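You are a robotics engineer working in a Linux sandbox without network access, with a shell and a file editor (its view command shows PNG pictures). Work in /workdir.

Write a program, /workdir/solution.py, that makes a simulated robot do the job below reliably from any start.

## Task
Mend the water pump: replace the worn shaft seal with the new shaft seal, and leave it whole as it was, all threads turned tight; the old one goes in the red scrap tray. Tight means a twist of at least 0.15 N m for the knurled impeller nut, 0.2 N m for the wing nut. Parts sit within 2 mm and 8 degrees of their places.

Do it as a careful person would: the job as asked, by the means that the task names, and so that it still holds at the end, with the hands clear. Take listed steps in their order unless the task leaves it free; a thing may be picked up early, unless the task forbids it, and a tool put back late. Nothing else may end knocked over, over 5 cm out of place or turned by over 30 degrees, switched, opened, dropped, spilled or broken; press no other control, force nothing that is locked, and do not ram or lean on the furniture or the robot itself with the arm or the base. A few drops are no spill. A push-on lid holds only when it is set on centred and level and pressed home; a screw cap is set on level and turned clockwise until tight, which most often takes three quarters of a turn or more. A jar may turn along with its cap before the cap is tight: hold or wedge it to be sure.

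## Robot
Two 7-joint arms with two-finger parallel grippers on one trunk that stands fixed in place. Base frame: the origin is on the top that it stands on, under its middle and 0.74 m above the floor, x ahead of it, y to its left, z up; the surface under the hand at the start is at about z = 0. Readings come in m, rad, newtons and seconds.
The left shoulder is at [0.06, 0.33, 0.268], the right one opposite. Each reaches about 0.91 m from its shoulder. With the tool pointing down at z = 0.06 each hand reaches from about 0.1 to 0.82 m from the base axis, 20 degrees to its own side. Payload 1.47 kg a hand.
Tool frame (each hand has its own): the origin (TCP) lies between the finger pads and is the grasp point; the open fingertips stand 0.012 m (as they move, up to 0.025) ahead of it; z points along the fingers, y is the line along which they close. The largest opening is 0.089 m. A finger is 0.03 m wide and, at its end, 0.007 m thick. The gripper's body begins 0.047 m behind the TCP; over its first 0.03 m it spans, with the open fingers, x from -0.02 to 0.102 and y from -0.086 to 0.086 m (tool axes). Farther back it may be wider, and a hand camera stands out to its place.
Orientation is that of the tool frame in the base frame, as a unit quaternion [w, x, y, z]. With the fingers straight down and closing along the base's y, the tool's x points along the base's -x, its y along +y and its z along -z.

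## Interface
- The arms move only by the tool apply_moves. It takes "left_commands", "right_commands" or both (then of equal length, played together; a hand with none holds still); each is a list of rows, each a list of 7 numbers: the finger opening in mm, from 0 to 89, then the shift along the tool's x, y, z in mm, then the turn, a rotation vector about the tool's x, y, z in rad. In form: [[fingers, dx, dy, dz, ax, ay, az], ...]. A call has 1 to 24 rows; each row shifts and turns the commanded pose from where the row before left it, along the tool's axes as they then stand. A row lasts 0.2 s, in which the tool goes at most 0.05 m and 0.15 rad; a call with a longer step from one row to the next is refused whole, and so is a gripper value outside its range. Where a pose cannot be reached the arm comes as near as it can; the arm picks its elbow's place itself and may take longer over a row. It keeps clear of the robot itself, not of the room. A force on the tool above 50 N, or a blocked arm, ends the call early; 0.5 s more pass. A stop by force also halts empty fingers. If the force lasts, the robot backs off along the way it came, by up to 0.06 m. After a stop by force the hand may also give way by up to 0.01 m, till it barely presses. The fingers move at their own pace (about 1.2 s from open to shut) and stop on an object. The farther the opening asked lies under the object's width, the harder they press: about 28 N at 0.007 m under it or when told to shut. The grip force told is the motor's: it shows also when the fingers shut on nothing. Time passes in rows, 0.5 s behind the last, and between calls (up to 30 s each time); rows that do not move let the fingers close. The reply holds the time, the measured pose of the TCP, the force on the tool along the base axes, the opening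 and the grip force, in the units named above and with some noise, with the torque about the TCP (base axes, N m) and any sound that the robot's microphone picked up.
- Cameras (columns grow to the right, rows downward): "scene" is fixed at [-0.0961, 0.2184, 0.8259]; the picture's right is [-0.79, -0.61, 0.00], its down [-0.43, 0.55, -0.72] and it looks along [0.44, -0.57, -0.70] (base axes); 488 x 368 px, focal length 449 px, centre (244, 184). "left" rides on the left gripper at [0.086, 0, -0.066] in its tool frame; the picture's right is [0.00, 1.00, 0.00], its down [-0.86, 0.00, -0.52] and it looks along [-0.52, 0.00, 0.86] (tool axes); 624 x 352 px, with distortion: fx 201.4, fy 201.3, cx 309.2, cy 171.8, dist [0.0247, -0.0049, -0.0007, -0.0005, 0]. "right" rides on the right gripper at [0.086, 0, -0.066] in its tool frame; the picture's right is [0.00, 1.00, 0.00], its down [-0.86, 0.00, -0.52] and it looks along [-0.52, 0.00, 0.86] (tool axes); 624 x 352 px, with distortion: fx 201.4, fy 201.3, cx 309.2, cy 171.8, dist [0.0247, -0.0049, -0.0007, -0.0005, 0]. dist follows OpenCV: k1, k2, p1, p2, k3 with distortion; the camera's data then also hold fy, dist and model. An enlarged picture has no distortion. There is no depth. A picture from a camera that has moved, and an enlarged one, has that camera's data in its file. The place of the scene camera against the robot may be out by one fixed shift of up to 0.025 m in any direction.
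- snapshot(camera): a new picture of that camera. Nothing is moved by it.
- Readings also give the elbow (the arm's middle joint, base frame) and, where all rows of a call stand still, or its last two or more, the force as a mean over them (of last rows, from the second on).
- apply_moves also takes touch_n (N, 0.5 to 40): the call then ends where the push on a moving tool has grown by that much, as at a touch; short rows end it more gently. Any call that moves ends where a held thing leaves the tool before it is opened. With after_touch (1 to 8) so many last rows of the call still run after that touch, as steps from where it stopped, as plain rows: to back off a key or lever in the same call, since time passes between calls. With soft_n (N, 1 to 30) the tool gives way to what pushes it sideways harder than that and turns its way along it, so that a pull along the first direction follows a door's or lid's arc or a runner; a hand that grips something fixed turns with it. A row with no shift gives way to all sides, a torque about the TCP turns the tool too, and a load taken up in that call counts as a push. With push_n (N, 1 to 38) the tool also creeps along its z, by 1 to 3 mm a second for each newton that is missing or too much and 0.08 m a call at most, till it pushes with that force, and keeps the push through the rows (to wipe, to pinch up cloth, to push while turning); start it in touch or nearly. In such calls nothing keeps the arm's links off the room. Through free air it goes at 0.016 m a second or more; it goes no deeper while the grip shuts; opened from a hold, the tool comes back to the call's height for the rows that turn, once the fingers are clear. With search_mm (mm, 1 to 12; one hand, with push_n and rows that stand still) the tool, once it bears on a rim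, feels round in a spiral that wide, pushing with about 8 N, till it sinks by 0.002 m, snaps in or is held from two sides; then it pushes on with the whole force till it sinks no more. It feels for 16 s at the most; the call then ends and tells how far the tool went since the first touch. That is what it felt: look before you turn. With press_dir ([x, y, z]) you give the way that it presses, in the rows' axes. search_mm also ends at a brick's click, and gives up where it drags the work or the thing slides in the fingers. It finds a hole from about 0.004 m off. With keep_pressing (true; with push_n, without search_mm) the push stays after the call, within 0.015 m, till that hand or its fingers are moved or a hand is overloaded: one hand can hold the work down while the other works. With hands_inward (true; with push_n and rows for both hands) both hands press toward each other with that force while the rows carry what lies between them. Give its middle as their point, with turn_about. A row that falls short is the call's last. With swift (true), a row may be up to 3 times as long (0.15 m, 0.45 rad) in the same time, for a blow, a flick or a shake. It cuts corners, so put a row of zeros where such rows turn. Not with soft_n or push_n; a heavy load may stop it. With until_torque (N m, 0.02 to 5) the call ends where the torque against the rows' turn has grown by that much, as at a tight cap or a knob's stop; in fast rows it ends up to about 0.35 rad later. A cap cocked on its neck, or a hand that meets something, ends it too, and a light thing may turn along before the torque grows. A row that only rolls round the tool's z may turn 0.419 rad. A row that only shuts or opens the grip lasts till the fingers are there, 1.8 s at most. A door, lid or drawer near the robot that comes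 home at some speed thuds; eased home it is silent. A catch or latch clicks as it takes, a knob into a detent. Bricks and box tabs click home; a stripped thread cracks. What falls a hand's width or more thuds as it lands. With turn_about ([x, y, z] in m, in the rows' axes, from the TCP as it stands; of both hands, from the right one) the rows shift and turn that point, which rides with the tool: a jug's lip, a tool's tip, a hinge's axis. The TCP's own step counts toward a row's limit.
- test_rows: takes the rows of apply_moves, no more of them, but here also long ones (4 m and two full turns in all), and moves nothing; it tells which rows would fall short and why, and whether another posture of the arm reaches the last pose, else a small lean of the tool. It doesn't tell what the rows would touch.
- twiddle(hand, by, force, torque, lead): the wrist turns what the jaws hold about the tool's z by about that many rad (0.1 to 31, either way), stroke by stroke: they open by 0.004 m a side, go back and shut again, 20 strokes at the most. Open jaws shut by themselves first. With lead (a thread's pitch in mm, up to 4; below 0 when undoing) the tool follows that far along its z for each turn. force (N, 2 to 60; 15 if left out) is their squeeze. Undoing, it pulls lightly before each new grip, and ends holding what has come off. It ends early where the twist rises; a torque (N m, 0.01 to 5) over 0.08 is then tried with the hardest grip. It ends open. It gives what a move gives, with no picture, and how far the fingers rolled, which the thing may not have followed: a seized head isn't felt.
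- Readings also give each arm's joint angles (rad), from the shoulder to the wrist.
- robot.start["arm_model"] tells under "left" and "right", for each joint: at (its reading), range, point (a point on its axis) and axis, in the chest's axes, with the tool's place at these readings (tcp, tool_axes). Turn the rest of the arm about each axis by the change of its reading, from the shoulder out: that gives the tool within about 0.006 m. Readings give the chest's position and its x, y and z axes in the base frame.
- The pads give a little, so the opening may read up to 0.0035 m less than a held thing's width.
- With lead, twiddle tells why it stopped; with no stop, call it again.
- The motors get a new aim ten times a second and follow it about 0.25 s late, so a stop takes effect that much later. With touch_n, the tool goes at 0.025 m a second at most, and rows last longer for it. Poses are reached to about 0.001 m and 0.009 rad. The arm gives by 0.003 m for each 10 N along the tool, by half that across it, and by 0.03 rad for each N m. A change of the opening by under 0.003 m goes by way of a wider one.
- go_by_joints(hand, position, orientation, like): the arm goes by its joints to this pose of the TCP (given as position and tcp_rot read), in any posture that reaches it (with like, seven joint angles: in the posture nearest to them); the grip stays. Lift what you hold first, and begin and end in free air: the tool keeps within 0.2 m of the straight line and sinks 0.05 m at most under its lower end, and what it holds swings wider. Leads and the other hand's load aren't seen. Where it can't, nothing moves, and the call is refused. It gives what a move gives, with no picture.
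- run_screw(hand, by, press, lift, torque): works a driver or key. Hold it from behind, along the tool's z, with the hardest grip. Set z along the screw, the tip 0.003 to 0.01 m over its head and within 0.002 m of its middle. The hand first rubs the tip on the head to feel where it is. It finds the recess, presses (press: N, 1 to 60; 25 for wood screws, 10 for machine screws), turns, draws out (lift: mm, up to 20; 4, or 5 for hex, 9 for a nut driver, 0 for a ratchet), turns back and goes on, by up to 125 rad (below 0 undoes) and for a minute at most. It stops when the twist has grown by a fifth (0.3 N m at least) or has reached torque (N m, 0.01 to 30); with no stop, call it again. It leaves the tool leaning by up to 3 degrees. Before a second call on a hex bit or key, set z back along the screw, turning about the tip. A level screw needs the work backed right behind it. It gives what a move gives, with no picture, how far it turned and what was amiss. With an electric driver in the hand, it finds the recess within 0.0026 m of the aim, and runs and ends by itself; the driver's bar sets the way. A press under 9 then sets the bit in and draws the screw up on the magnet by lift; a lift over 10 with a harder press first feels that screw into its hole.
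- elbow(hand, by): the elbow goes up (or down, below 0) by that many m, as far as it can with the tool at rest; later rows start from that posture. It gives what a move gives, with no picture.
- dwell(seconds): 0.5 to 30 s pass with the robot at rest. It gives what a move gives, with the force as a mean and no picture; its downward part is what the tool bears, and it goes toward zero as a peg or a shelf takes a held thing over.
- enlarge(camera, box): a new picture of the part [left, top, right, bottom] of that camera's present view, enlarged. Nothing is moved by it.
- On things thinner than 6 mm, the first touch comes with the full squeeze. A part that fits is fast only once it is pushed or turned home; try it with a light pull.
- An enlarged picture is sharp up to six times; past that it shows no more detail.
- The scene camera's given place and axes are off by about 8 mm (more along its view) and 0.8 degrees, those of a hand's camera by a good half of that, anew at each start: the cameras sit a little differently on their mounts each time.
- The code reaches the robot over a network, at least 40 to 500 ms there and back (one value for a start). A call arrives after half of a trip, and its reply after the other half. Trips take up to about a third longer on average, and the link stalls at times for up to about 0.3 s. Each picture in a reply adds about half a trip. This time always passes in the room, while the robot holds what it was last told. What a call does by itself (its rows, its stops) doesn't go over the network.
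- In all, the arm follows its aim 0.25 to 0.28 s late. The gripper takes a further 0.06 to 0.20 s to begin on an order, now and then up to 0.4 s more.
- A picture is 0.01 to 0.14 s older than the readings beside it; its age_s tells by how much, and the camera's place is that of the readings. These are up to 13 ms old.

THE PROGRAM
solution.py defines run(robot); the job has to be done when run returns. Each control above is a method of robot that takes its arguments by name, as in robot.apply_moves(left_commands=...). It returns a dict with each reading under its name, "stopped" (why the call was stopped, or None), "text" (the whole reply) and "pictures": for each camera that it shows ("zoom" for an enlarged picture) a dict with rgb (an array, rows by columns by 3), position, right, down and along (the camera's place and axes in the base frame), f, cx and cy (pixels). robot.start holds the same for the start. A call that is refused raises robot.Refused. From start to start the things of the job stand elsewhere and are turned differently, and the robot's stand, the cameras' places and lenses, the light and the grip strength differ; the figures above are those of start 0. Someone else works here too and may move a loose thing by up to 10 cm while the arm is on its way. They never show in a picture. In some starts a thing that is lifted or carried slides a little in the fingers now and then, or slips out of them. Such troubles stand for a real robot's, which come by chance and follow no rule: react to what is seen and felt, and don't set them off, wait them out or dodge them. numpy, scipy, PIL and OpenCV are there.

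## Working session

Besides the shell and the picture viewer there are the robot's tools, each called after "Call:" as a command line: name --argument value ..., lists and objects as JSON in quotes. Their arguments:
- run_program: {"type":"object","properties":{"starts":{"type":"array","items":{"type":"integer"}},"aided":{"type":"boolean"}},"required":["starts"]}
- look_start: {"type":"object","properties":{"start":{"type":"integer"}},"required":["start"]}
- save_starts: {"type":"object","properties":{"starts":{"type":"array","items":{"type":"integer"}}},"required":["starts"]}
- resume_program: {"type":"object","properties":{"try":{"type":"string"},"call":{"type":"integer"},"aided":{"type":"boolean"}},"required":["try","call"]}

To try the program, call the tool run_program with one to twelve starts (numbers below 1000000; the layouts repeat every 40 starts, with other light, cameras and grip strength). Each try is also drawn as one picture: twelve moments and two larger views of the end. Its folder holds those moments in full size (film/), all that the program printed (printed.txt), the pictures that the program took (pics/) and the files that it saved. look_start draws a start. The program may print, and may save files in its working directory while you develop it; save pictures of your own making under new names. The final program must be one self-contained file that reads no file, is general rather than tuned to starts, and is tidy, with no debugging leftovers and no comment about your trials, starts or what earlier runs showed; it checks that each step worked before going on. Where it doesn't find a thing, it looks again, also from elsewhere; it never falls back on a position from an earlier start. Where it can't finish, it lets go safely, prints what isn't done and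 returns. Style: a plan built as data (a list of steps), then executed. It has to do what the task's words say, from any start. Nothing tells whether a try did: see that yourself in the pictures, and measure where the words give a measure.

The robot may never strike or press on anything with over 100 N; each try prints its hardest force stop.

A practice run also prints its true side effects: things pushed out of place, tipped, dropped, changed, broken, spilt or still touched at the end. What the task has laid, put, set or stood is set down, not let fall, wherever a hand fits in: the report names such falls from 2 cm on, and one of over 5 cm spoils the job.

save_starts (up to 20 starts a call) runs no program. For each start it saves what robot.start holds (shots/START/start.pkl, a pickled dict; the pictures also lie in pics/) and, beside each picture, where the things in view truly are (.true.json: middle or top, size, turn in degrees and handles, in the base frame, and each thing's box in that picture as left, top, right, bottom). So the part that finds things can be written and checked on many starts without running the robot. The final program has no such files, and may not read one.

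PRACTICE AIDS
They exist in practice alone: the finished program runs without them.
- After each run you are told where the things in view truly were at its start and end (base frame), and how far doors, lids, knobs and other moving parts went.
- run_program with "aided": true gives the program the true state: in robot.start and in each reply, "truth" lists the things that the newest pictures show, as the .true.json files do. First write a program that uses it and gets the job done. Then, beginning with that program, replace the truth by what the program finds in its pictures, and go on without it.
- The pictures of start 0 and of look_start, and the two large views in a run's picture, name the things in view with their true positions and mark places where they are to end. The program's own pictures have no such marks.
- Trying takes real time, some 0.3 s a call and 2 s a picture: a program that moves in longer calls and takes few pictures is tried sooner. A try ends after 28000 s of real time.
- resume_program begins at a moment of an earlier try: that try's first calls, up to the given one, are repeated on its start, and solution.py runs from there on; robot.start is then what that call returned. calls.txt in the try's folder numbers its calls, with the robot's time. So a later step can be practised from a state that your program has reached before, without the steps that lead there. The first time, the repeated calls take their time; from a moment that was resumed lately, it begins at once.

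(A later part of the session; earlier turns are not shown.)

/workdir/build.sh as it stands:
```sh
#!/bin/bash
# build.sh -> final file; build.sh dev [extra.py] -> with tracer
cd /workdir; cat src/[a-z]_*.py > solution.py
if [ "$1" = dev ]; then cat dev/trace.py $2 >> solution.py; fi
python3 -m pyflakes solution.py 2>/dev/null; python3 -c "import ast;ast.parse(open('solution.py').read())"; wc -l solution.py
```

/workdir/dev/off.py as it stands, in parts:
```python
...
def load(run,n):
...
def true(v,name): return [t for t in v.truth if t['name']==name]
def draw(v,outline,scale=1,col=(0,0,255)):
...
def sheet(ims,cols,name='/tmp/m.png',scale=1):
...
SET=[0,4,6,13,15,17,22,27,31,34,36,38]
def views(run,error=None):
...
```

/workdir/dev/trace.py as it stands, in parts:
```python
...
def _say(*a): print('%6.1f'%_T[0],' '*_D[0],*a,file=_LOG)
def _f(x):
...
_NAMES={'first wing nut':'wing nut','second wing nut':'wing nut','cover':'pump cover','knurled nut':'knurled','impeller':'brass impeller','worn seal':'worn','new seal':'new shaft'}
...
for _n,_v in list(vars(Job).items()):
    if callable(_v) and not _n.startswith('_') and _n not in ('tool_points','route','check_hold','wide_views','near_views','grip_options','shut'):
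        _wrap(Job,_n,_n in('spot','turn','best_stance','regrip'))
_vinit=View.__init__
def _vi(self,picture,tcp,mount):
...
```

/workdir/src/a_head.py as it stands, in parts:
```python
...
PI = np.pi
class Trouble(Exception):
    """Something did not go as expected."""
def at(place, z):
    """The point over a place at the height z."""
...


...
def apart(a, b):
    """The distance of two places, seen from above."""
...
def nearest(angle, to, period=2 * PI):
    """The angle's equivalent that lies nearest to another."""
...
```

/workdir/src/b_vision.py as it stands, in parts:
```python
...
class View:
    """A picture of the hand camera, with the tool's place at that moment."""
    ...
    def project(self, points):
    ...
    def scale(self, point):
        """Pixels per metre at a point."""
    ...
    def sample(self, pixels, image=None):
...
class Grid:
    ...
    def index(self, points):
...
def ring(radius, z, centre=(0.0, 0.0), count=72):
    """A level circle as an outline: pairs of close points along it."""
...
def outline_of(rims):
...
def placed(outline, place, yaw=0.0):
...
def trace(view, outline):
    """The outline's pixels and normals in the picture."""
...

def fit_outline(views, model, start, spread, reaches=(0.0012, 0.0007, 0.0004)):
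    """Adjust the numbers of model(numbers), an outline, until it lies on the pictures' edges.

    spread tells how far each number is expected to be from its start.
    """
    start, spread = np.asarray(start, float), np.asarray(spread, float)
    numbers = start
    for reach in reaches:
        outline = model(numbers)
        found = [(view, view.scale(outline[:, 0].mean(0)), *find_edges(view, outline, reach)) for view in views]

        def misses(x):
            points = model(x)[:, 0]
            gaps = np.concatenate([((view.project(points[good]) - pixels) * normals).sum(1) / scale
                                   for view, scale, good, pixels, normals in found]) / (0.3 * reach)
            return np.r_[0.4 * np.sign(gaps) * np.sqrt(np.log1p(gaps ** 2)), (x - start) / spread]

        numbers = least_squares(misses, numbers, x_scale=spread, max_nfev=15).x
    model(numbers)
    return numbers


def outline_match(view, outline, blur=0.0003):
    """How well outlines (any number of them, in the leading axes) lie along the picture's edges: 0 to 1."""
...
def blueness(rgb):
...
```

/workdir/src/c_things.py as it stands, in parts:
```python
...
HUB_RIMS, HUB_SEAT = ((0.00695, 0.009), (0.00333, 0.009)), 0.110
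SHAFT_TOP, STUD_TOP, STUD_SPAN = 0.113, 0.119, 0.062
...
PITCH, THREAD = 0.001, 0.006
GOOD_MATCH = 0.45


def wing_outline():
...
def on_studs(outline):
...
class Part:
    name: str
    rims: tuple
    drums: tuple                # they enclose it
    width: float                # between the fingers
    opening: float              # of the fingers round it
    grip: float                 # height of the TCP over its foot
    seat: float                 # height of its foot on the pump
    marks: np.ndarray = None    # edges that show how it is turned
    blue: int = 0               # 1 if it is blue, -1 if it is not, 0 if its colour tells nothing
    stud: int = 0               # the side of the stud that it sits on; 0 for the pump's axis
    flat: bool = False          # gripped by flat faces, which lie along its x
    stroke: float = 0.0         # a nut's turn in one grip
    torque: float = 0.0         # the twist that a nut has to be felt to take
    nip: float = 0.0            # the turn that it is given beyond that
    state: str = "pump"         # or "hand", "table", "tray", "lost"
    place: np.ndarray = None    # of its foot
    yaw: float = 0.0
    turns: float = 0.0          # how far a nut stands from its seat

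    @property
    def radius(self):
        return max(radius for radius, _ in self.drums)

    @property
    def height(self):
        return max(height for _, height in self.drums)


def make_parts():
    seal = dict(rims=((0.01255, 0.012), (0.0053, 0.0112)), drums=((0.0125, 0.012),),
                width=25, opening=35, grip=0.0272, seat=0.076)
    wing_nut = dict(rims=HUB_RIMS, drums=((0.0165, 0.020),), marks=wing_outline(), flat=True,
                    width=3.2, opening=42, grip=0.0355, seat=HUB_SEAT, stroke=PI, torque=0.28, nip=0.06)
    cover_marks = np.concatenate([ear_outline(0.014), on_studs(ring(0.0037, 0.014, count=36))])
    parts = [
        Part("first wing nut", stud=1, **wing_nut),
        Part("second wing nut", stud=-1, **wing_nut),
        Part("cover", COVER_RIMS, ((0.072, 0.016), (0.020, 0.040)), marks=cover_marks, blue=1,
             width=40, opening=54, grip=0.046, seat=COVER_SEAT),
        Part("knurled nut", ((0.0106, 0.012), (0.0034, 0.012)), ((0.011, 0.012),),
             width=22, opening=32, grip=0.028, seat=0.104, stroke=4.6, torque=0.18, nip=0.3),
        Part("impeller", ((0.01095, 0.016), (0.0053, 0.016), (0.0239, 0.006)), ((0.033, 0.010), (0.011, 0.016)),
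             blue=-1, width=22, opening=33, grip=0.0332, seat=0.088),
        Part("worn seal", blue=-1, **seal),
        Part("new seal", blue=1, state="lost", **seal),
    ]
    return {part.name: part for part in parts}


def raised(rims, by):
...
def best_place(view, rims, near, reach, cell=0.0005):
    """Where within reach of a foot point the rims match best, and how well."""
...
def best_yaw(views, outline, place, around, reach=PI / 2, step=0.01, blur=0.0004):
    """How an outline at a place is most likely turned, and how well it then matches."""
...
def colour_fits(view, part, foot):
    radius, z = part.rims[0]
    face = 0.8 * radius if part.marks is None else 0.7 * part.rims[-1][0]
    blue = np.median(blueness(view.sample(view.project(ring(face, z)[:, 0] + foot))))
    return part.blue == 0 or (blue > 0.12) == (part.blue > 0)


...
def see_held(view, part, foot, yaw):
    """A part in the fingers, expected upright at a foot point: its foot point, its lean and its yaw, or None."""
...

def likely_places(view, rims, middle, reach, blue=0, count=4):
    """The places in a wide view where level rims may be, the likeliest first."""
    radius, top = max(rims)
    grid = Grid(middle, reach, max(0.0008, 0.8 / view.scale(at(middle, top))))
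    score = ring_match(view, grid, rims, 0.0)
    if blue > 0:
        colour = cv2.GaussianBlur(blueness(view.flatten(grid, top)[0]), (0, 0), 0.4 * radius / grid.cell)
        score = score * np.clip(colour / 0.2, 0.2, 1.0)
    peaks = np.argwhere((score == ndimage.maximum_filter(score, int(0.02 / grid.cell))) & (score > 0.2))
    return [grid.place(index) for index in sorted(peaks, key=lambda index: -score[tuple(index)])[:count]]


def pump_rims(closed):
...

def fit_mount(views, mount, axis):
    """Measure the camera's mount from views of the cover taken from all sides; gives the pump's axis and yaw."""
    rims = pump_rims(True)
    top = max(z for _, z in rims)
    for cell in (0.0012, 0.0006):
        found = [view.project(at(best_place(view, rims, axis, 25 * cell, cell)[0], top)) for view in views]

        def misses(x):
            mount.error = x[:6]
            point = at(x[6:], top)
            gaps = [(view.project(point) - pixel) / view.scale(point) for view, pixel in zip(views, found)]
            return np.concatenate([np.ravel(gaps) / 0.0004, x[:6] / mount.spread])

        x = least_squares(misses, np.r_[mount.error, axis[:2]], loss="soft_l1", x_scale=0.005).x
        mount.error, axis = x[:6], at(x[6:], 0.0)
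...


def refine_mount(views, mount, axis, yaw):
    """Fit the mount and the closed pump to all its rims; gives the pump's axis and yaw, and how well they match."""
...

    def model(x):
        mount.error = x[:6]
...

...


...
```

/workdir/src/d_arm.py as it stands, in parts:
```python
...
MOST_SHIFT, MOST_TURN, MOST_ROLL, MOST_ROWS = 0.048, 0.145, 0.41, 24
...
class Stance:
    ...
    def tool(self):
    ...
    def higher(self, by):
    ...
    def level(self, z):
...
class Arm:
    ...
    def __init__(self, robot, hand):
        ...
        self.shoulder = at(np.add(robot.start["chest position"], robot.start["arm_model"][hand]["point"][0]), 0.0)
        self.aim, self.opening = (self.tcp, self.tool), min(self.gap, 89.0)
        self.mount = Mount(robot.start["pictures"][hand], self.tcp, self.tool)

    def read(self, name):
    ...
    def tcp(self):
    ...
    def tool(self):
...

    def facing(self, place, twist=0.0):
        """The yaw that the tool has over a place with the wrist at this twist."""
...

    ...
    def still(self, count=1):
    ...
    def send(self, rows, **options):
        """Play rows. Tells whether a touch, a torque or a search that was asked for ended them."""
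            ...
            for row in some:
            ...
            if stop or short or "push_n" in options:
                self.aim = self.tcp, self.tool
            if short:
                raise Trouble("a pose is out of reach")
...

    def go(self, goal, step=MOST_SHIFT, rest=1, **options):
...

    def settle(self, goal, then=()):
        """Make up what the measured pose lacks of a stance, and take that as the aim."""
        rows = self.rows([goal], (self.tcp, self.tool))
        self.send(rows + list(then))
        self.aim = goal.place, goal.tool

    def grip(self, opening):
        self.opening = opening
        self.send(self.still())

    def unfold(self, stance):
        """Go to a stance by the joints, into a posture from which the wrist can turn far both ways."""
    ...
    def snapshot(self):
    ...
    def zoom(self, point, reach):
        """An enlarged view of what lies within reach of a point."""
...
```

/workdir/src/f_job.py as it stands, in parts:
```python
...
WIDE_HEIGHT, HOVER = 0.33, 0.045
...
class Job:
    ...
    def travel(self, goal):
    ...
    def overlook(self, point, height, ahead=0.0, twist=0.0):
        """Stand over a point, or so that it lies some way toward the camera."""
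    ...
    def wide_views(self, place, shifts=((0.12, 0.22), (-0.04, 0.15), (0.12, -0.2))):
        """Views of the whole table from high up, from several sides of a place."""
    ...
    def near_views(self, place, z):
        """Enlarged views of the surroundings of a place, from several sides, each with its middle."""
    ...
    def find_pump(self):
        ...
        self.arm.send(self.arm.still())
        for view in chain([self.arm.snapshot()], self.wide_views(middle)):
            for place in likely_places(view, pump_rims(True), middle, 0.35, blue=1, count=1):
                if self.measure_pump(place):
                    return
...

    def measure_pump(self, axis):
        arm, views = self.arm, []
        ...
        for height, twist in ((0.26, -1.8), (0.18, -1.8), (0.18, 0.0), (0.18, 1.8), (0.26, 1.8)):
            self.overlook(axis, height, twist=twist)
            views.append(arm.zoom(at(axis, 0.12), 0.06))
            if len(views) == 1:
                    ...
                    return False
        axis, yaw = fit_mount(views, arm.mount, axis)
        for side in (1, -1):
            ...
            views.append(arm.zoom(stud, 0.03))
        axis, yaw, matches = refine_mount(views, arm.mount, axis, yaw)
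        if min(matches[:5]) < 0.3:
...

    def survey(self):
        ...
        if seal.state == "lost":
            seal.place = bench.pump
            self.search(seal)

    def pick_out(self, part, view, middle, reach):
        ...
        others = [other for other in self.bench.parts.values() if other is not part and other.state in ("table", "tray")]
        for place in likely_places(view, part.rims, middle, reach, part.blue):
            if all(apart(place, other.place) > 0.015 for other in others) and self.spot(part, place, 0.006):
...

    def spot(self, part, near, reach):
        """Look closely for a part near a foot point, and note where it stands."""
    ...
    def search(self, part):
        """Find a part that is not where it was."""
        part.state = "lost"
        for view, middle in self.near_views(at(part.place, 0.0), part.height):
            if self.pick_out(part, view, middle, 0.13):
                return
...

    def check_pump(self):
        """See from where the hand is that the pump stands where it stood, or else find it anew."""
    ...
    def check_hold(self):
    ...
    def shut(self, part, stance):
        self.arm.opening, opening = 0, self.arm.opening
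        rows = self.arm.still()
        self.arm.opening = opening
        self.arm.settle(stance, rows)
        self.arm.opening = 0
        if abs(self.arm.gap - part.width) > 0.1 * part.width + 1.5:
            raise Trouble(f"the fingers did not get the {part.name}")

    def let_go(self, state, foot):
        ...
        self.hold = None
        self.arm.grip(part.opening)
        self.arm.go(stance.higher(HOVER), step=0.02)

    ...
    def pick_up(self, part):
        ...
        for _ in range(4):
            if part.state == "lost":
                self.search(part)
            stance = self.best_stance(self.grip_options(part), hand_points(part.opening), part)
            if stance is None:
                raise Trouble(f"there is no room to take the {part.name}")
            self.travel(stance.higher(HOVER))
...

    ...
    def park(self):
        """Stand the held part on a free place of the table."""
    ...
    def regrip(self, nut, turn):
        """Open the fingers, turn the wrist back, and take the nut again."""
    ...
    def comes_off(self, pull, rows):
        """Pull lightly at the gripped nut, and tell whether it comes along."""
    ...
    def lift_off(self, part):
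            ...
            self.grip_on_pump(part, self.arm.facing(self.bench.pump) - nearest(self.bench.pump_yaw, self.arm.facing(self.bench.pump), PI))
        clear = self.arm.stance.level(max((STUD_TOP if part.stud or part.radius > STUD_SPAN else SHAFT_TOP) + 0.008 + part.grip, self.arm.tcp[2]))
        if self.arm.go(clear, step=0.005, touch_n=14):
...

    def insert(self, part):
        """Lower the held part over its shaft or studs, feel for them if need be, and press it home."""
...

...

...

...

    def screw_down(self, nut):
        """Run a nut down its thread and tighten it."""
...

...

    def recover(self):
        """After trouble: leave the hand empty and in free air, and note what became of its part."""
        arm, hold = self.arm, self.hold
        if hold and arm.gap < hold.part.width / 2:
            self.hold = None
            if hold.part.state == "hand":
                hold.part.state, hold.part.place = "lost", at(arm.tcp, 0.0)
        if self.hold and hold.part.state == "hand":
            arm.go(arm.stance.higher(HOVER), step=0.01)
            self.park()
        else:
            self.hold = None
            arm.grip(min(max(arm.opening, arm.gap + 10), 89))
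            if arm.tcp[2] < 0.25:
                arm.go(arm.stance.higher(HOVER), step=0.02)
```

View /tmp/m.png

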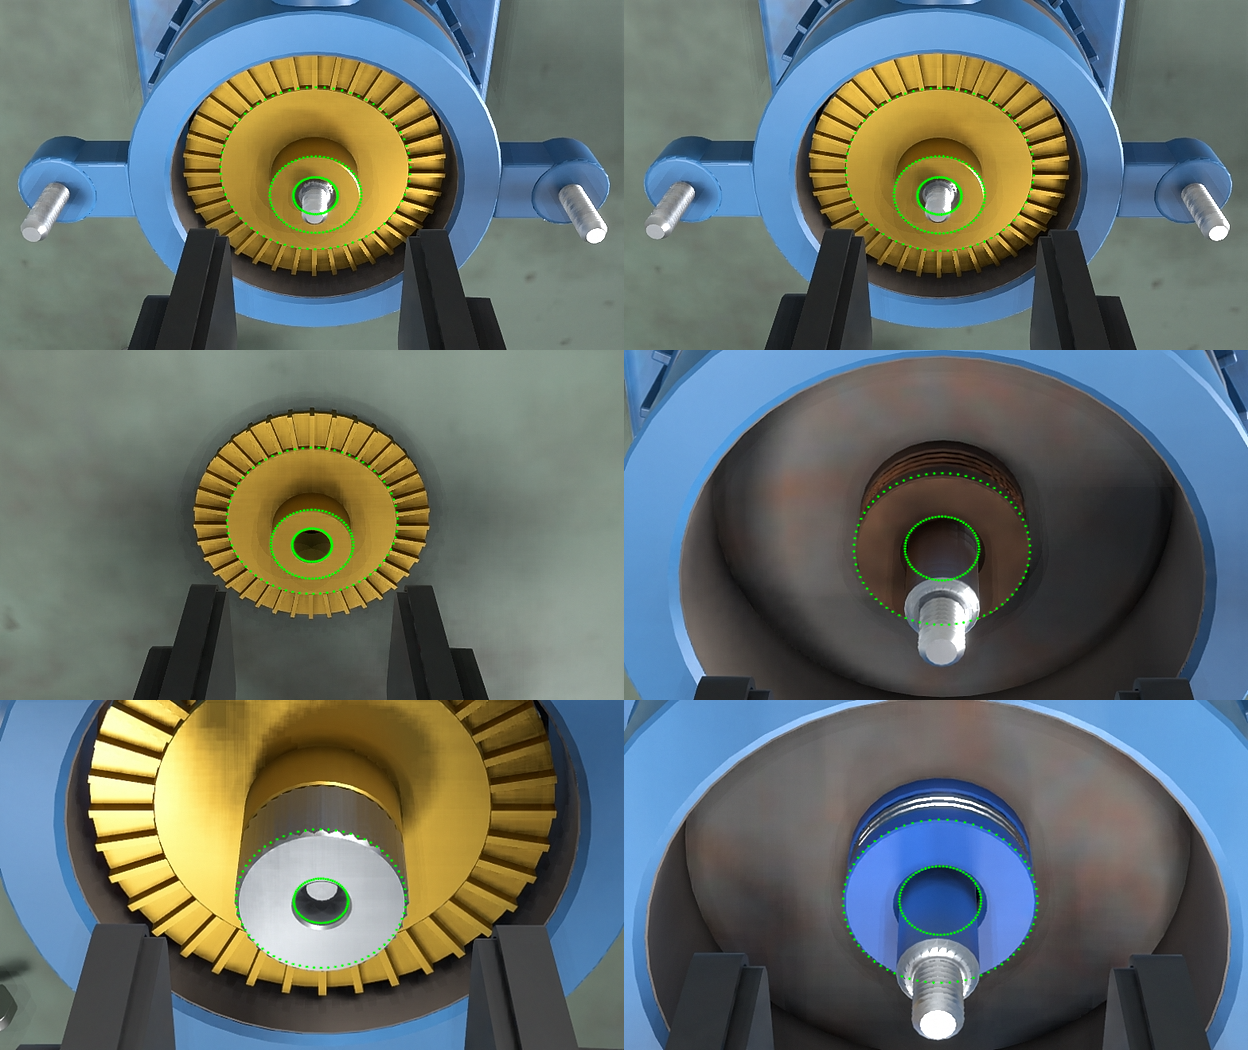

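```bash
cd /workdir && python3 - <<'E'
p='src/c_things.py'; s=open(p).read()
old=s[s.index("def fit_mount"):s.index("def refine_mount")]
new='''def fit_mount(sightings, mount, axis, yaw):
    """Measure the camera's mount from sightings (view, rims, their place on the pump); gives the pump's axis and yaw."""
    for cell in (0.0008, 0.0004):
        points, pixels = [], []
        for view, rims, place in sightings:
            points.append(at(place, max(z for _, z in rims)))
            found, _ = best_place(view, rims, placed(at(place, 0.0), axis, yaw), 12 * cell, cell)
            pixels.append(view.project(at(found, points[-1][2])))

        def misses(x):
            mount.error = x[:6]
            gaps = [(view.project(point) - pixel) / view.scale(point) for (view, _, _), point, pixel
                    in zip(sightings, placed(np.array(points), at(x[6:8], 0.0), x[8]), pixels)]
            return np.r_[np.ravel(gaps) / 0.0004, x[:6] / mount.spread, (x[8] - yaw) / 0.1]

        x = least_squares(misses, np.r_[mount.error, axis[:2], yaw], loss="soft_l1", x_scale=0.005).x
        mount.error, axis, yaw = x[:6], at(x[6:8], 0.0), x[8]
    return axis, yaw


'''
s=s.replace(old,new)
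s=s.replace("def fit_mount(sightings, mount, axis, yaw):","def fit_mount(sightings, mount, axis, yaw, cells):").replace("for cell in (0.0008, 0.0004):","for cell in cells:").replace("12 * cell, cell)","20 * cell, cell)")
s=s.replace(", (0.0053, 0.016), (0.0239, 0.006))",", (0.0053, 0.016))")
s=s.replace('''    blue: int = 0               # 1 if it is blue, -1 if it is not, 0 if its colour tells nothing
''','''    tint: tuple = STEEL
''')
s=s.replace("GOOD_MATCH = 0.45\n","GOOD_MATCH = 0.45\nBLUE, STEEL, BROWN, BRASS = (0.12, 1.0), (-0.3, 0.3), (-1.0, 0.05), (-1.0, -0.2)        # ranges of blueness\n")
s=s.replace("blue=1,","tint=BLUE,").replace("blue=-1, width=22","tint=BRASS, width=22").replace('"worn seal", blue=-1','"worn seal", tint=BROWN')
s=s.replace("    return part.blue == 0 or (blue > 0.12) == (part.blue > 0)","    return part.tint[0] < blue < part.tint[1]")
s=s.replace("def likely_places(view, rims, middle, reach, blue=0, count=4):","def likely_places(view, rims, middle, reach, tint=None, count=4):").replace("    if blue > 0:\n","    if tint == BLUE:\n")
open(p,'w').write(s)
p='src/f_job.py'; s=open(p).read()
s=s.replace("0.35, blue=1, count=1)","0.35, BLUE, count=1)").replace("reach, part.blue)","reach, part.tint)")
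old=s[s.index("        axis, yaw = fit_mount(views"):s.index("        axis, yaw, matches = refine")]
new='''        sightings = [(view, pump_rims(True), (0.0, 0.0)) for view in views]
        axis, _ = fit_mount(sightings, arm.mount, axis, 0.0, (0.0015, 0.0006))
        hub = raised(HUB_RIMS, HUB_SEAT)
        yaw, _ = best_yaw(views, on_studs(outline_of(hub)), axis, 0.0, blur=0.0008)
        for side in (1, -1):
            stud = placed(np.array([0, side * STUD_SPAN, STUD_TOP]), axis, yaw)
            self.overlook(stud, 0.18, twist=0.6 * side)
            views.append(arm.zoom(stud, 0.03))
            sightings += [(view, hub, (0.0, side * STUD_SPAN)) for view in (views[-1], views[0], views[4])]
        axis, yaw = fit_mount(sightings, arm.mount, axis, yaw, (0.0003, 0.0002))
'''
s=s.replace(old,new)
open(p,'w').write(s)
E
cat > dev/t11.py <<'E'
exec(open('/workdir/dev/off.py').read())
sets=[]
for n in SET:
    M,V=load(f'019_start{n}',n); sets.append((n,M,[v for v in V if v.tag in('cal','stud')],at(true(V[0],'pump cover')[0]['centre'],0)))
for run in sys.argv[1:]:
    M,V=views(run); sets.append((run,M,V[1:8],at(true(V[1],'pump cover')[0]['centre'],0)))
for n,M,vs,P in sets:
    M.error=np.zeros(6); t0=time.time()
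    axis,m=best_place(vs[0],pump_rims(True),P+[.008,-.005,0],.03,.0012)
    S=[(v,pump_rims(True),(0,0)) for v in vs[:5]]
    axis,_=fit_mount(S,M,axis,0.,(0.0015,0.0006)); hub=raised(HUB_RIMS,HUB_SEAT)
    yaw,_=best_yaw(vs[:5],on_studs(outline_of(hub)),axis,0.,blur=0.0008); y0=yaw
    for k,side in((5,1),(6,-1)): S+=[(v,hub,(0,side*STUD_SPAN)) for v in (vs[k],vs[0],vs[4])]
    axis,yaw=fit_mount(S,M,axis,yaw,(0.0003,0.0002)); a1,y1,e1=axis,yaw,M.error.copy()
    axis,yaw,q=refine_mount(vs,M,axis,yaw)
    print(n,'m %.2f'%m,np.degrees([y0,y1,yaw]),(a1-P)[:2]*1000,(axis-P)[:2]*1000,e1*1000,M.error*1000,min(q[:5]).round(2),round(time.time()-t0))
E
python3 dev/t11.py 020_start15 020_start3
```

```text
0 m 0.73 [-0.62  0.05  0.1 ] [0.05 0.06] [0.05 0.13] [ 6.58 -5.86 -3.32  4.28  0.4  -5.08] [ 6.87 -6.14 -2.98  2.7   1.89 -7.89] 0.6 5
4 m 0.73 [-0.62 -0.07  0.06] [-0.    0.07] [0.  0.1] [ 0.81  2.25 -2.8   0.5   3.33 -3.09] [ 1.09  1.77 -2.88 -0.65  5.98 -6.67] 0.61 5
6 m 0.77 [ 0.53 -0.9  -0.26] [-0.23 -0.09] [-0.65 -0.13] [  5.06  -3.2  -16.98   1.95  -4.24 -24.23] [  4.58  -3.75 -18.35   6.36  -0.1  -32.68] 0.09 5
13 m 0.78 [-0.05  0.19  0.15] [-0.11 -0.02] [-0.09 -0.02] [-1.9  -0.81 -0.76  2.89 -4.19 -0.1 ] [-1.49 -0.69 -0.66  1.05 -4.71 -0.38] 0.58 5
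15 m 0.60 [-0.62 -0.09  0.01] [-0.01 -0.14] [ 0.01 -0.13] [ 10.33   0.79 -10.05   8.19  -1.61  -3.94] [ 10.74   0.61 -10.13   6.78  -0.45  -6.96] 0.58 4
17 m 0.74 [-0.05  0.14  0.31] [0.28 0.3 ] [0.28 0.31] [ 1.61 -0.75  0.31 14.12 -6.99 -2.8 ] [ 1.88 -1.14  0.22 13.32 -4.73 -6.7 ] 0.57 5
22 m 0.78 [0.53 0.35 0.26] [0.04 0.06] [0.04 0.06] [-1.93 -5.14  1.74  8.2  -4.21  0.96] [-1.82 -5.1   1.86  7.7  -4.34  1.19] 0.65 4
27 m 0.75 [-0.62  0.1   0.17] [ 0.04 -0.27] [ 0.06 -0.23] [-2.46 -5.12  7.15  2.56  0.2  -1.95] [-2.62 -5.25  7.42  2.66  1.08 -4.18] 0.61 4
31 m 0.77 [0.53 0.19 0.02] [-0.1   0.24] [0.   0.07] [-2.57 -9.83  0.01  1.66 -5.07  2.31] [-3.39 -9.26  1.64  1.16 -8.06  0.98] 0.41 4
34 m 0.73 [-0.62 -0.18 -0.15] [-0.07 -0.09] [-0.04 -0.06] [ 1.06 -1.51  1.47  0.36 -0.35 -2.5 ] [ 1.45 -1.62  1.55 -1.66  0.47 -3.69] 0.63 4
36 m 0.71 [-0.05  0.21  0.42] [-0.01 -0.02] [ 0.06 -0.  ] [-1.45 -4.16 -1.57  0.05 -0.99 -2.18] [-0.96 -4.63 -1.7  -2.16  1.46 -6.03] 0.58 4
38 m 0.76 [0.53 0.25 0.12] [ 0.09 -0.01] [0.08 0.  ] [ 6.26 -0.13 -2.68  9.85  0.53  6.51] [ 6.78 -0.03 -2.74  8.23 -0.41  8.79] 0.62 5
020_start15 m 0.59 [-0.62  0.05  0.07] [-0.05 -0.27] [ 0.03 -0.21] [ 10.8    0.43 -10.     5.89   0.34  -5.68] [11.05  0.34 -9.73  4.44  1.06 -7.9 ] 0.62 4
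020_start3 m 0.63 [-0.62 -0.04 -0.02] [-0.05 -0.12] [-0.08 -0.15] [ 0.95 -0.42 -9.85  8.37 -1.3  -3.48] [ 0.8  -0.45 -9.71  8.95 -1.09 -5.7 ] 0.54 4
```

```bash
cd /workdir && cat > dev/t12.py <<'E'
exec(open('/workdir/dev/off.py').read())
M,V=load('019_start6',6); vs=[v for v in V if v.tag in('cal','stud')]; P=at(true(V[0],'pump cover')[0]['centre'],0)
axis,m=best_place(vs[0],pump_rims(True),P+[.008,-.005,0],.03,.0012); print((axis-P)*1000)
ims=[]
for v in vs[:5]:
    f,s=best_place(v,pump_rims(True),axis,.03,.0015); print((f-P)*1000,s); ims.append(draw(v,placed(outline_of(pump_rims(True)),f),1,(0,255,0)))
sheet(ims,3,scale=.8)
E
python3 dev/t12.py
```

```text
[0.8 5.8 0. ]
[0.8 5.8 0. ] 0.77858275
[0.8 5.8 0. ] 0.7579591
[ 5.3 -3.2  0. ] 0.7605643
[-3.7 -6.2  0. ] 0.6908087
[-5.2 -6.2  0. ] 0.7649498
```

View /tmp/m.png

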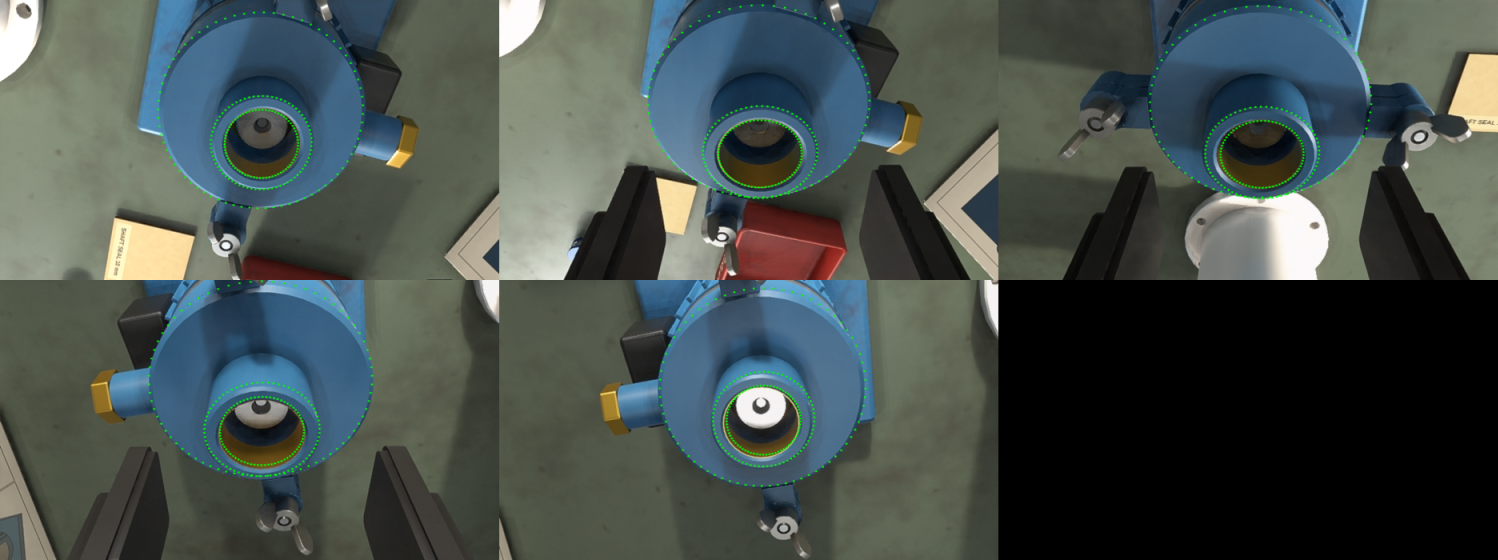

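```bash
cd /workdir && python3 - <<'E'
p='src/c_things.py'; s=open(p).read()
old=s[s.index("def fit_mount"):s.index("def refine_mount")]
new='''def fit_mount(sightings, mount, axis, yaw, cells):
    """Measure the camera's mount from sightings (view, rims, their place on the pump); gives the pump's axis and yaw."""
    for cell in cells:
        found = []
        for view, rims, place in sightings:
            top = max(z for _, z in rims)
            seen, match = best_place(view, rims, placed(at(place, 0.0), axis, yaw), 25 * cell, cell)
            if match > 0.4:
                found.append((view, at(place, top), view.project(at(seen, top))))

        def misses(x):
            mount.error = x[:6]
            gaps = [(view.project(placed(point, at(x[6:8], 0.0), x[8])) - pixel) / view.scale(point + axis)
                    for view, point, pixel in found]
            return np.r_[softened(np.ravel(gaps) / cell), x[:6] / mount.spread, (x[8] - yaw) / 0.1]

        x = least_squares(misses, np.r_[mount.error, axis[:2], yaw], x_scale=0.005).x
        mount.error, axis, yaw = x[:6], at(x[6:8], 0.0), x[8]
    return axis, yaw


'''
s=s.replace(old,new); open(p,'w').write(s)
p='src/b_vision.py'; s=open(p).read()
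s=s.replace("0.4 * np.sign(gaps) * np.sqrt(np.log1p(gaps ** 2))","0.4 * softened(gaps)")
s=s.replace("def fit_outline(",'''def softened(misses):
    """Misses for a least-squares fit in which the far ones count for little."""
    return np.sign(misses) * np.sqrt(np.log1p(misses ** 2))


def fit_outline(''')
open(p,'w').write(s)
for p in('src/f_job.py','dev/t11.py'):
    s=open(p).read().replace("(0.0015, 0.0006)","(0.0012, 0.0005)").replace("(0.0015,0.0006)","(0.0012,0.0005)").replace("(0.0003, 0.0002)","(0.0003,)").replace("(0.0003,0.0002)","(0.0003,)").replace("views.append(arm.zoom(at(axis, 0.12), 0.06))","views.append(arm.zoom(at(axis, 0.12), 0.02 + 0.22 * height))"); open(p,'w').write(s)
E
python3 dev/t11.py 020_start15 020_start3
```

```text
0 m 0.73 [-0.05 -0.07  0.09] [0.01 0.05] [0.05 0.13] [ 6.54 -5.69 -3.48  5.06 -0.65 -3.74] [ 6.89 -6.1  -2.98  2.62  1.67 -7.66] 0.6 3
4 m 0.73 [-0.62 -0.09  0.07] [0.03 0.07] [0.01 0.09] [ 0.52  2.29 -2.59  1.34  2.89 -1.94] [ 1.05  1.74 -2.89 -0.51  6.16 -6.88] 0.61 3
6 m 0.77 [-0.05  0.55  0.05] [-0.06 -0.06] [-0.12 -0.1 ] [-6.02 -1.59  1.34 -1.62 -6.83 -1.59] [ -5.51  -1.06   1.5   -3.41 -10.29   2.51] 0.44 3
13 m 0.78 [-0.05  0.17  0.17] [-0.14 -0.1 ] [-0.09 -0.02] [-2.02 -0.66 -0.8   3.6  -4.8  -0.32] [-1.49 -0.7  -0.68  1.07 -4.61 -0.54] 0.58 3
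15 m 0.60 [-12.65 -12.65 -12.52] [ 0.79 -0.4 ] [ 0.82 -0.63] [ 5.28 -1.72  0.9   2.98  4.43  3.15] [ 5.42 -1.74  0.87  1.61  4.49  1.11] 0.08 3
17 m 0.74 [-0.05  0.18  0.45] [0.26 0.22] [0.28 0.26] [ 2.52 -1.24 -0.63 10.41 -4.22 -5.27] [ 1.96 -1.32 -0.06 13.11 -3.63 -9.26] 0.59 3
22 m 0.78 [0.53 0.44 0.26] [0.02 0.11] [0.03 0.06] [-2.09 -5.31  1.64  9.31 -2.98  0.28] [-1.8  -5.1   1.86  7.61 -4.38  1.3 ] 0.65 3
27 m 0.75 [-0.05  0.16  0.18] [ 0.05 -0.23] [ 0.06 -0.23] [-2.81 -5.18  7.29  3.94  0.52 -1.74] [-2.62 -5.24  7.42  2.65  1.   -4.22] 0.61 3
31 m 0.77 [0.53 0.05 0.03] [-0.01 -0.02] [0.   0.07] [-3.81 -9.24  0.87  4.73 -8.17 -0.69] [-3.39 -9.28  1.65  1.14 -7.95  0.59] 0.41 3
34 m 0.73 [-0.62 -0.17 -0.16] [-0.08 -0.04] [-0.04 -0.06] [ 0.96 -1.63  1.73  0.05  0.33 -2.14] [ 1.44 -1.63  1.55 -1.59  0.49 -3.66] 0.64 3
36 m 0.71 [-0.05  0.21  0.42] [ 0.05 -0.  ] [ 0.06 -0.01] [-1.27 -4.08 -1.66 -0.66 -1.41 -2.21] [-0.97 -4.61 -1.71 -2.08  1.36 -5.97] 0.58 3
38 m 0.76 [0.53 0.33 0.11] [0.17 0.  ] [0.09 0.  ] [ 6.23 -0.26 -2.87 10.34  1.44  4.74] [ 6.79 -0.04 -2.78  8.27 -0.35  8.86] 0.62 3
020_start15 m 0.59 [-13.22 -13.22 -12.89] [-1.23  0.96] [-1.31  1.17] [ 4.27 -0.82 -0.22  3.12  3.95  2.14] [ 4.6  -1.01 -0.77  1.62  3.63  4.7 ] 0.06 3
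020_start3 m 0.63 [-0.62  0.03 -0.02] [-0.11 -0.13] [-0.08 -0.16] [ 0.78 -0.35 -9.44  8.23 -1.59 -3.13] [ 0.8  -0.45 -9.72  8.95 -1.15 -5.44] 0.54 3
```

```bash
cd /workdir && python3 - <<'E'
p='src/c_things.py'; s=open(p).read()
s=s.replace("np.r_[softened(np.ravel(gaps) / cell), x[:6]","np.r_[np.ravel(gaps) / 0.0004, x[:6]").replace("np.r_[mount.error, axis[:2], yaw], x_scale=0.005).x",'np.r_[mount.error, axis[:2], yaw], loss="soft_l1", x_scale=0.005).x')
open(p,'w').write(s)
p='src/b_vision.py'; s=open(p).read()
s=s.replace("0.4 * softened(gaps)","0.4 * np.sign(gaps) * np.sqrt(np.log1p(gaps ** 2))")
s=s[:s.index("def softened")]+s[s.index("def fit_outline("):]
open(p,'w').write(s)
E
python3 dev/t11.py 020_start15 020_start3
```

```text
0 m 0.73 [-0.62 -0.11  0.08] [0.02 0.09] [0.05 0.13] [ 6.65 -5.94 -3.22  3.89  0.69 -2.79] [ 6.88 -6.12 -2.97  2.65  1.76 -7.61] 0.6 3
4 m 0.73 [-0.62 -0.08  0.1 ] [0.  0.1] [-0.   0.1] [ 0.9   2.24 -2.63 -0.07  3.5  -3.08] [ 1.09  1.68 -2.86 -0.71  6.45 -7.14] 0.62 3
6 m 0.77 [0.53 0.29 0.04] [-0.09 -0.07] [-0.12 -0.1 ] [-5.99 -1.26  1.75 -2.33 -8.85  2.32] [ -5.49  -1.01   1.5   -3.44 -10.58   3.16] 0.44 3
13 m 0.78 [-0.05  0.17  0.16] [-0.14 -0.03] [-0.1  -0.02] [-1.81 -0.71 -0.76  2.62 -4.71  0.53] [-1.48 -0.71 -0.67  0.99 -4.59 -0.56] 0.58 3
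15 m 0.60 [-0.62 -0.03  0.03] [ 0.02 -0.21] [ 0.01 -0.14] [ 10.39   0.7  -10.21   8.23  -0.92  -6.47] [ 10.75   0.57 -10.13   6.77  -0.22  -7.19] 0.58 3
17 m 0.74 [-0.05  0.04  0.26] [0.11 0.41] [0.27 0.31] [ 1.46 -1.33  0.58 14.   -4.48 -0.76] [ 1.87 -1.04  0.23 13.34 -5.25 -5.89] 0.57 3
22 m 0.78 [0.53 0.36 0.26] [0.04 0.03] [0.04 0.06] [-1.79 -5.29  1.6   8.01 -3.59  0.71] [-1.8  -5.11  1.87  7.57 -4.32  1.26] 0.65 3
27 m 0.75 [-0.62  0.2   0.18] [ 0.05 -0.32] [ 0.06 -0.23] [-3.12 -5.38  7.05  5.08  1.68 -4.18] [-2.64 -5.22  7.42  2.73  0.93 -4.3 ] 0.61 3
31 m 0.77 [-0.05  0.17  0.02] [-0.12 -0.  ] [0.   0.07] [-3.75 -9.65  0.94  3.92 -5.97 -2.02] [-3.38 -9.26  1.63  1.16 -8.05  0.78] 0.41 3
34 m 0.73 [-0.62 -0.17 -0.15] [-0.1  -0.08] [-0.04 -0.07] [ 0.89 -1.52  1.41  1.43 -0.3  -2.43] [ 1.45 -1.61  1.57 -1.7   0.39 -3.7 ] 0.63 3
36 m 0.71 [-0.05  0.24  0.42] [0.04 0.02] [ 0.06 -0.01] [-1.31 -3.98 -1.49 -0.88 -2.1  -1.83] [-0.96 -4.59 -1.71 -2.13  1.29 -5.89] 0.58 3
38 m 0.76 [0.53 0.28 0.12] [ 0.1  -0.01] [0.09 0.  ] [ 5.91 -0.02 -2.64 11.46 -0.03  5.87] [ 6.77 -0.03 -2.76  8.34 -0.37  8.77] 0.62 3
020_start15 m 0.59 [-0.05  0.03  0.07] [ 0.   -0.27] [ 0.04 -0.2 ] [10.84  0.46 -9.74  5.15  0.02 -4.8 ] [11.05  0.34 -9.73  4.45  1.   -7.76] 0.62 3
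020_start3 m 0.63 [-0.05 -0.04 -0.01] [-0.14 -0.21] [-0.07 -0.15] [ 1.04 -0.18 -9.83  8.07 -2.42 -3.81] [ 0.8  -0.45 -9.72  8.94 -1.12 -5.61] 0.54 3
```

```bash
cd /workdir && python3 - <<'E'
p='src/d_arm.py'; s=open(p).read()
s=s.replace('''        self.aim, self.opening = (self.tcp, self.tool), min(self.gap, 89.0)
''','''        self.opening = min(self.gap, 89.0)
        self.aim_here()
''')
s=s.replace("                self.aim = self.tcp, self.tool\n","                self.aim_here()\n").replace("            self.aim = self.tcp, self.tool\n            raise","            self.aim_here()\n            raise")
s=s.replace('''    def facing(self''','''    def aim_here(self):
        self.aim = self.tcp, self.tool

    def facing(self''')
s=s.replace('''    def settle(self, goal, then=()):
        """Make up what the measured pose lacks of a stance, and take that as the aim."""
        rows = self.rows([goal], (self.tcp, self.tool))
        self.send(rows + list(then))
''','''    def settle(self, goal, opening=None):
        """Make up what the measured pose lacks of a stance and take that as the aim; then maybe set the fingers."""
        rows = self.rows([goal], (self.tcp, self.tool))
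        if opening is not None:
            self.opening = opening
            rows += self.still()
        self.send(rows)
''')
s=s.replace('''        self.opening = opening
        self.send(self.still())
''','''        self.opening = opening
        self.send(self.still())
        self.aim_here()
''').replace("def grip(self, opening)","def open(self, opening)")
open(p,'w').write(s)
p='src/f_job.py'; s=open(p).read()
s=s.replace("arm.grip(","arm.open(")
s=s.replace('''        self.arm.opening, opening = 0, self.arm.opening
        rows = self.arm.still()
        self.arm.opening = opening
        self.arm.settle(stance, rows)
        self.arm.opening = 0
''','''        self.arm.settle(stance, opening=0)
''')
s=s.replace('''        self.arm.open(part.opening)
        self.arm.go(stance.higher(HOVER), step=0.02)''','''        self.arm.open(part.opening)
        self.arm.go(self.arm.stance.higher(HOVER), step=0.02)''')
s=s.replace('''        for view in chain([self.arm.snapshot()], self.wide_views(middle)):
            for place in likely_places(view, pump_rims(True), middle, 0.35, BLUE, count=1):
                if self.measure_pump(place):''','''        for view, turn in zip(chain([self.arm.snapshot()], self.wide_views(middle)), (0.0, 0.45, -0.45, 0.2)):
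            for place in likely_places(view, pump_rims(True), middle, 0.35, BLUE, count=1):
                if self.measure_pump(place, turn):''')
s=s.replace("def measure_pump(self, axis):","def measure_pump(self, axis, turn):").replace("self.overlook(axis, height, twist=twist)","self.overlook(axis, height, twist=twist + turn)")
old=s[s.index("    def insert(self, part):"):s.index("    def screw_down")]
new='''    def seated(self):
        """The stance in which the held part sits on the pump."""
        arm, hold, seat = self.arm, self.hold, self.bench.seat(self.hold.part)
        if hold.part.stroke:
            return hold.stance(seat, arm.facing(seat, -hold.part.stroke / 2), 0.0)
        yaw = nearest(self.bench.pump_yaw - hold.turn, arm.facing(seat))
        return hold.stance(seat, yaw if abs(arm.facing(seat) - yaw) < 2.0 else nearest(yaw, arm.facing(seat), PI), 0.0)

    def insert(self, part):
        """Lower the held part over its shaft or studs, feel for them if need be, and press it home."""
        arm, bench = self.arm, self.bench
        part.turns = THREAD / PITCH if part.stroke else 0.0
        for _ in range(3):
            self.overlook(bench.pump, 0.2, 0.05, arm.facing(bench.pump) - self.seated().yaw)
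            if self.check_pump():
                break
        seated = self.seated()
        over = seated.higher(part.guide + 0.005 - bench.seat(part)[2])
        self.travel(over.higher(0.012))
        arm.settle(over.higher(0.012))
        if not arm.go(over, step=0.005, rest=0, touch_n=3):
            arm.settle(over)
            arm.go(seated.higher(-0.004), step=0.004, rest=0, touch_n=3)
        if not part.stroke and arm.tcp[2] > seated.place[2] + 0.0012:
            arm.go(arm.stance.level(seated.place[2] - 0.004), step=0.003, rest=0, touch_n=8)
        self.check_hold()
        if arm.tcp[2] > seated.place[2] + 0.0015:
            arm.send(arm.still(8), push_n=5 if part.stroke else 10, search_mm=4)
        if not part.stroke:
            arm.send(arm.still(6), push_n=14)
        self.check_hold()
        if arm.tcp[2] > seated.place[2] + 0.002:
            raise Trouble(f"the {part.name} does not go on")
        self.hold.foot = arm.tool.inv().apply(bench.seat(part) - arm.tcp)

    def start_thread(self, nut):
        """Give a nut its first turn about its own axis, and feel that the thread has taken."""
        arm, seat, start = self.arm, self.bench.seat(nut), self.arm.stance.yaw
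        angle = min(PI, nut.stroke / 2 - arm.twist)
        yaws = np.linspace(start, start - angle, MOST_ROWS + 1)[1:]
        arm.send(arm.rows([self.hold.stance(seat, yaw, 0.0).level(arm.aim[0][2]) for yaw in yaws]), push_n=4)
        if self.comes_off(3, 3):
            raise Trouble(f"the {nut.name} has not caught its thread")
        nut.state, nut.turns = "pump", nut.turns - angle / (2 * PI)
        self.regrip(nut, PI)

'''
s=s.replace(old,new)
s=s.replace("max((STUD_TOP if part.stud or part.radius > STUD_SPAN else SHAFT_TOP) + 0.008 + part.grip, self.arm.tcp[2])","max(part.guide + 0.008 + part.grip, self.arm.tcp[2])")
old=s[s.index("    def recover(self):"):]
new='''    def recover(self):
        """After trouble: leave the hand empty and in free air, and note what became of its part."""
        arm, hold = self.arm, self.hold
        arm.aim_here()
        if hold and hold.part.state == "hand":
            if arm.gap > hold.part.width / 2 and arm.go(arm.stance.higher(0.03), step=0.005, touch_n=7):
                hold.part.state = "pump"
            elif arm.gap > hold.part.width / 2:
                return self.park()
            else:
                hold.part.state, hold.part.place = "lost", at(arm.tcp, 0.0)
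        self.hold = None
        arm.open(hold.part.opening if hold else max(arm.opening, min(arm.gap + 10, 89), 30))
        if arm.tcp[2] < 0.25:
            arm.go(arm.stance.higher(HOVER), step=0.02)
'''
s=s.replace(old,new)
s=s.replace('''        part.state = "lost"
        for view, middle in self.near_views(at(part.place, 0.0), part.height):
''','''        part.state, last, bench = "lost", at(part.place, 0.0), self.bench
        if apart(last, bench.seat(part)) < 0.03:
            self.overlook(bench.seat(part), 0.18)
            for part.turns in np.arange(0.0, THREAD / PITCH + 1, 2) if part.stroke else [0.0]:
                if self.spot(part, bench.seat(part), 0.003) and apart(part.place, bench.seat(part)) < 0.0012:
                    part.state = "pump"
                    return
        for view, middle in self.near_views(last, part.height):
''')
s=s.replace('''            if part.state == "lost":
                self.search(part)
            stance = self.best''','''            if part.state == "lost":
                self.search(part)
            if part.state == "pump":
                return
            stance = self.best''')
s=s.replace('''            seal.place = bench.pump
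''','''            seal.place = bench.tray
''')
open(p,'w').write(s)
p='src/c_things.py'; s=open(p).read()
s=s.replace('''    @property
    def height(self):''','''    @property
    def guide(self):
        """The height of the shaft or studs that it goes over."""
        return STUD_TOP if self.stud or self.radius > STUD_SPAN else SHAFT_TOP

    @property
    def height(self):''')
open(p,'w').write(s)
p='dev/trace.py'; s=open(p).read()
s=s.replace("_vinit=View.__init__",'''def _peek(name):
    fn=getattr(Job,name)
    def w(self,*a,**k):
        h=self.hold; arm=self.arm; foot=arm.tcp+arm.tool.apply(h.foot)
        v=arm.zoom(foot+[0,0,h.part.height/2],min(h.part.radius,.045)+.012)
        r=see_held(v,h.part,foot,arm.stance.yaw+h.turn)
        c=[t for t in _TRUTH[0] or [] if _NAMES[h.part.name] in t['name'] and 'foot_top_z' in t]
        t=min(c,key=lambda t:np.linalg.norm(t['centre']-foot)) if c else None
        _say('PEEK',h.part.name,'seen',r and (_f(arm.tool.inv().apply(r[0]-foot)),'lean %.1f'%np.degrees(r[1])),'true',t and (_f(arm.tool.inv().apply(np.array(t['centre'])-[0,0,h.part.height/2]-foot)),t.get('tilt')),'pic',len(_VIEWS)-1)
        return fn(self,*a,**k)
    setattr(Job,name,w)
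_peek('lower'); _peek('insert')
_cf=colour_fits
def colour_fits(view,part,foot):
    radius,z=part.rims[0]; face=0.8*radius if part.marks is None else 0.7*part.rims[-1][0]
    _say('   tint',part.name,'%.2f'%np.median(blueness(view.sample(view.project(ring(face,z)[:,0]+foot)))),'match',np.round([outline_match(view,placed(ring(*r),foot)) for r in part.rims],2))
    return _cf(view,part,foot)
_vinit=View.__init__''').replace("'grip_options','shut'","'grip_options','shut','seated'")
open(p,'w').write(s)
E
./build.sh dev
```

```text
1446 solution.py
```

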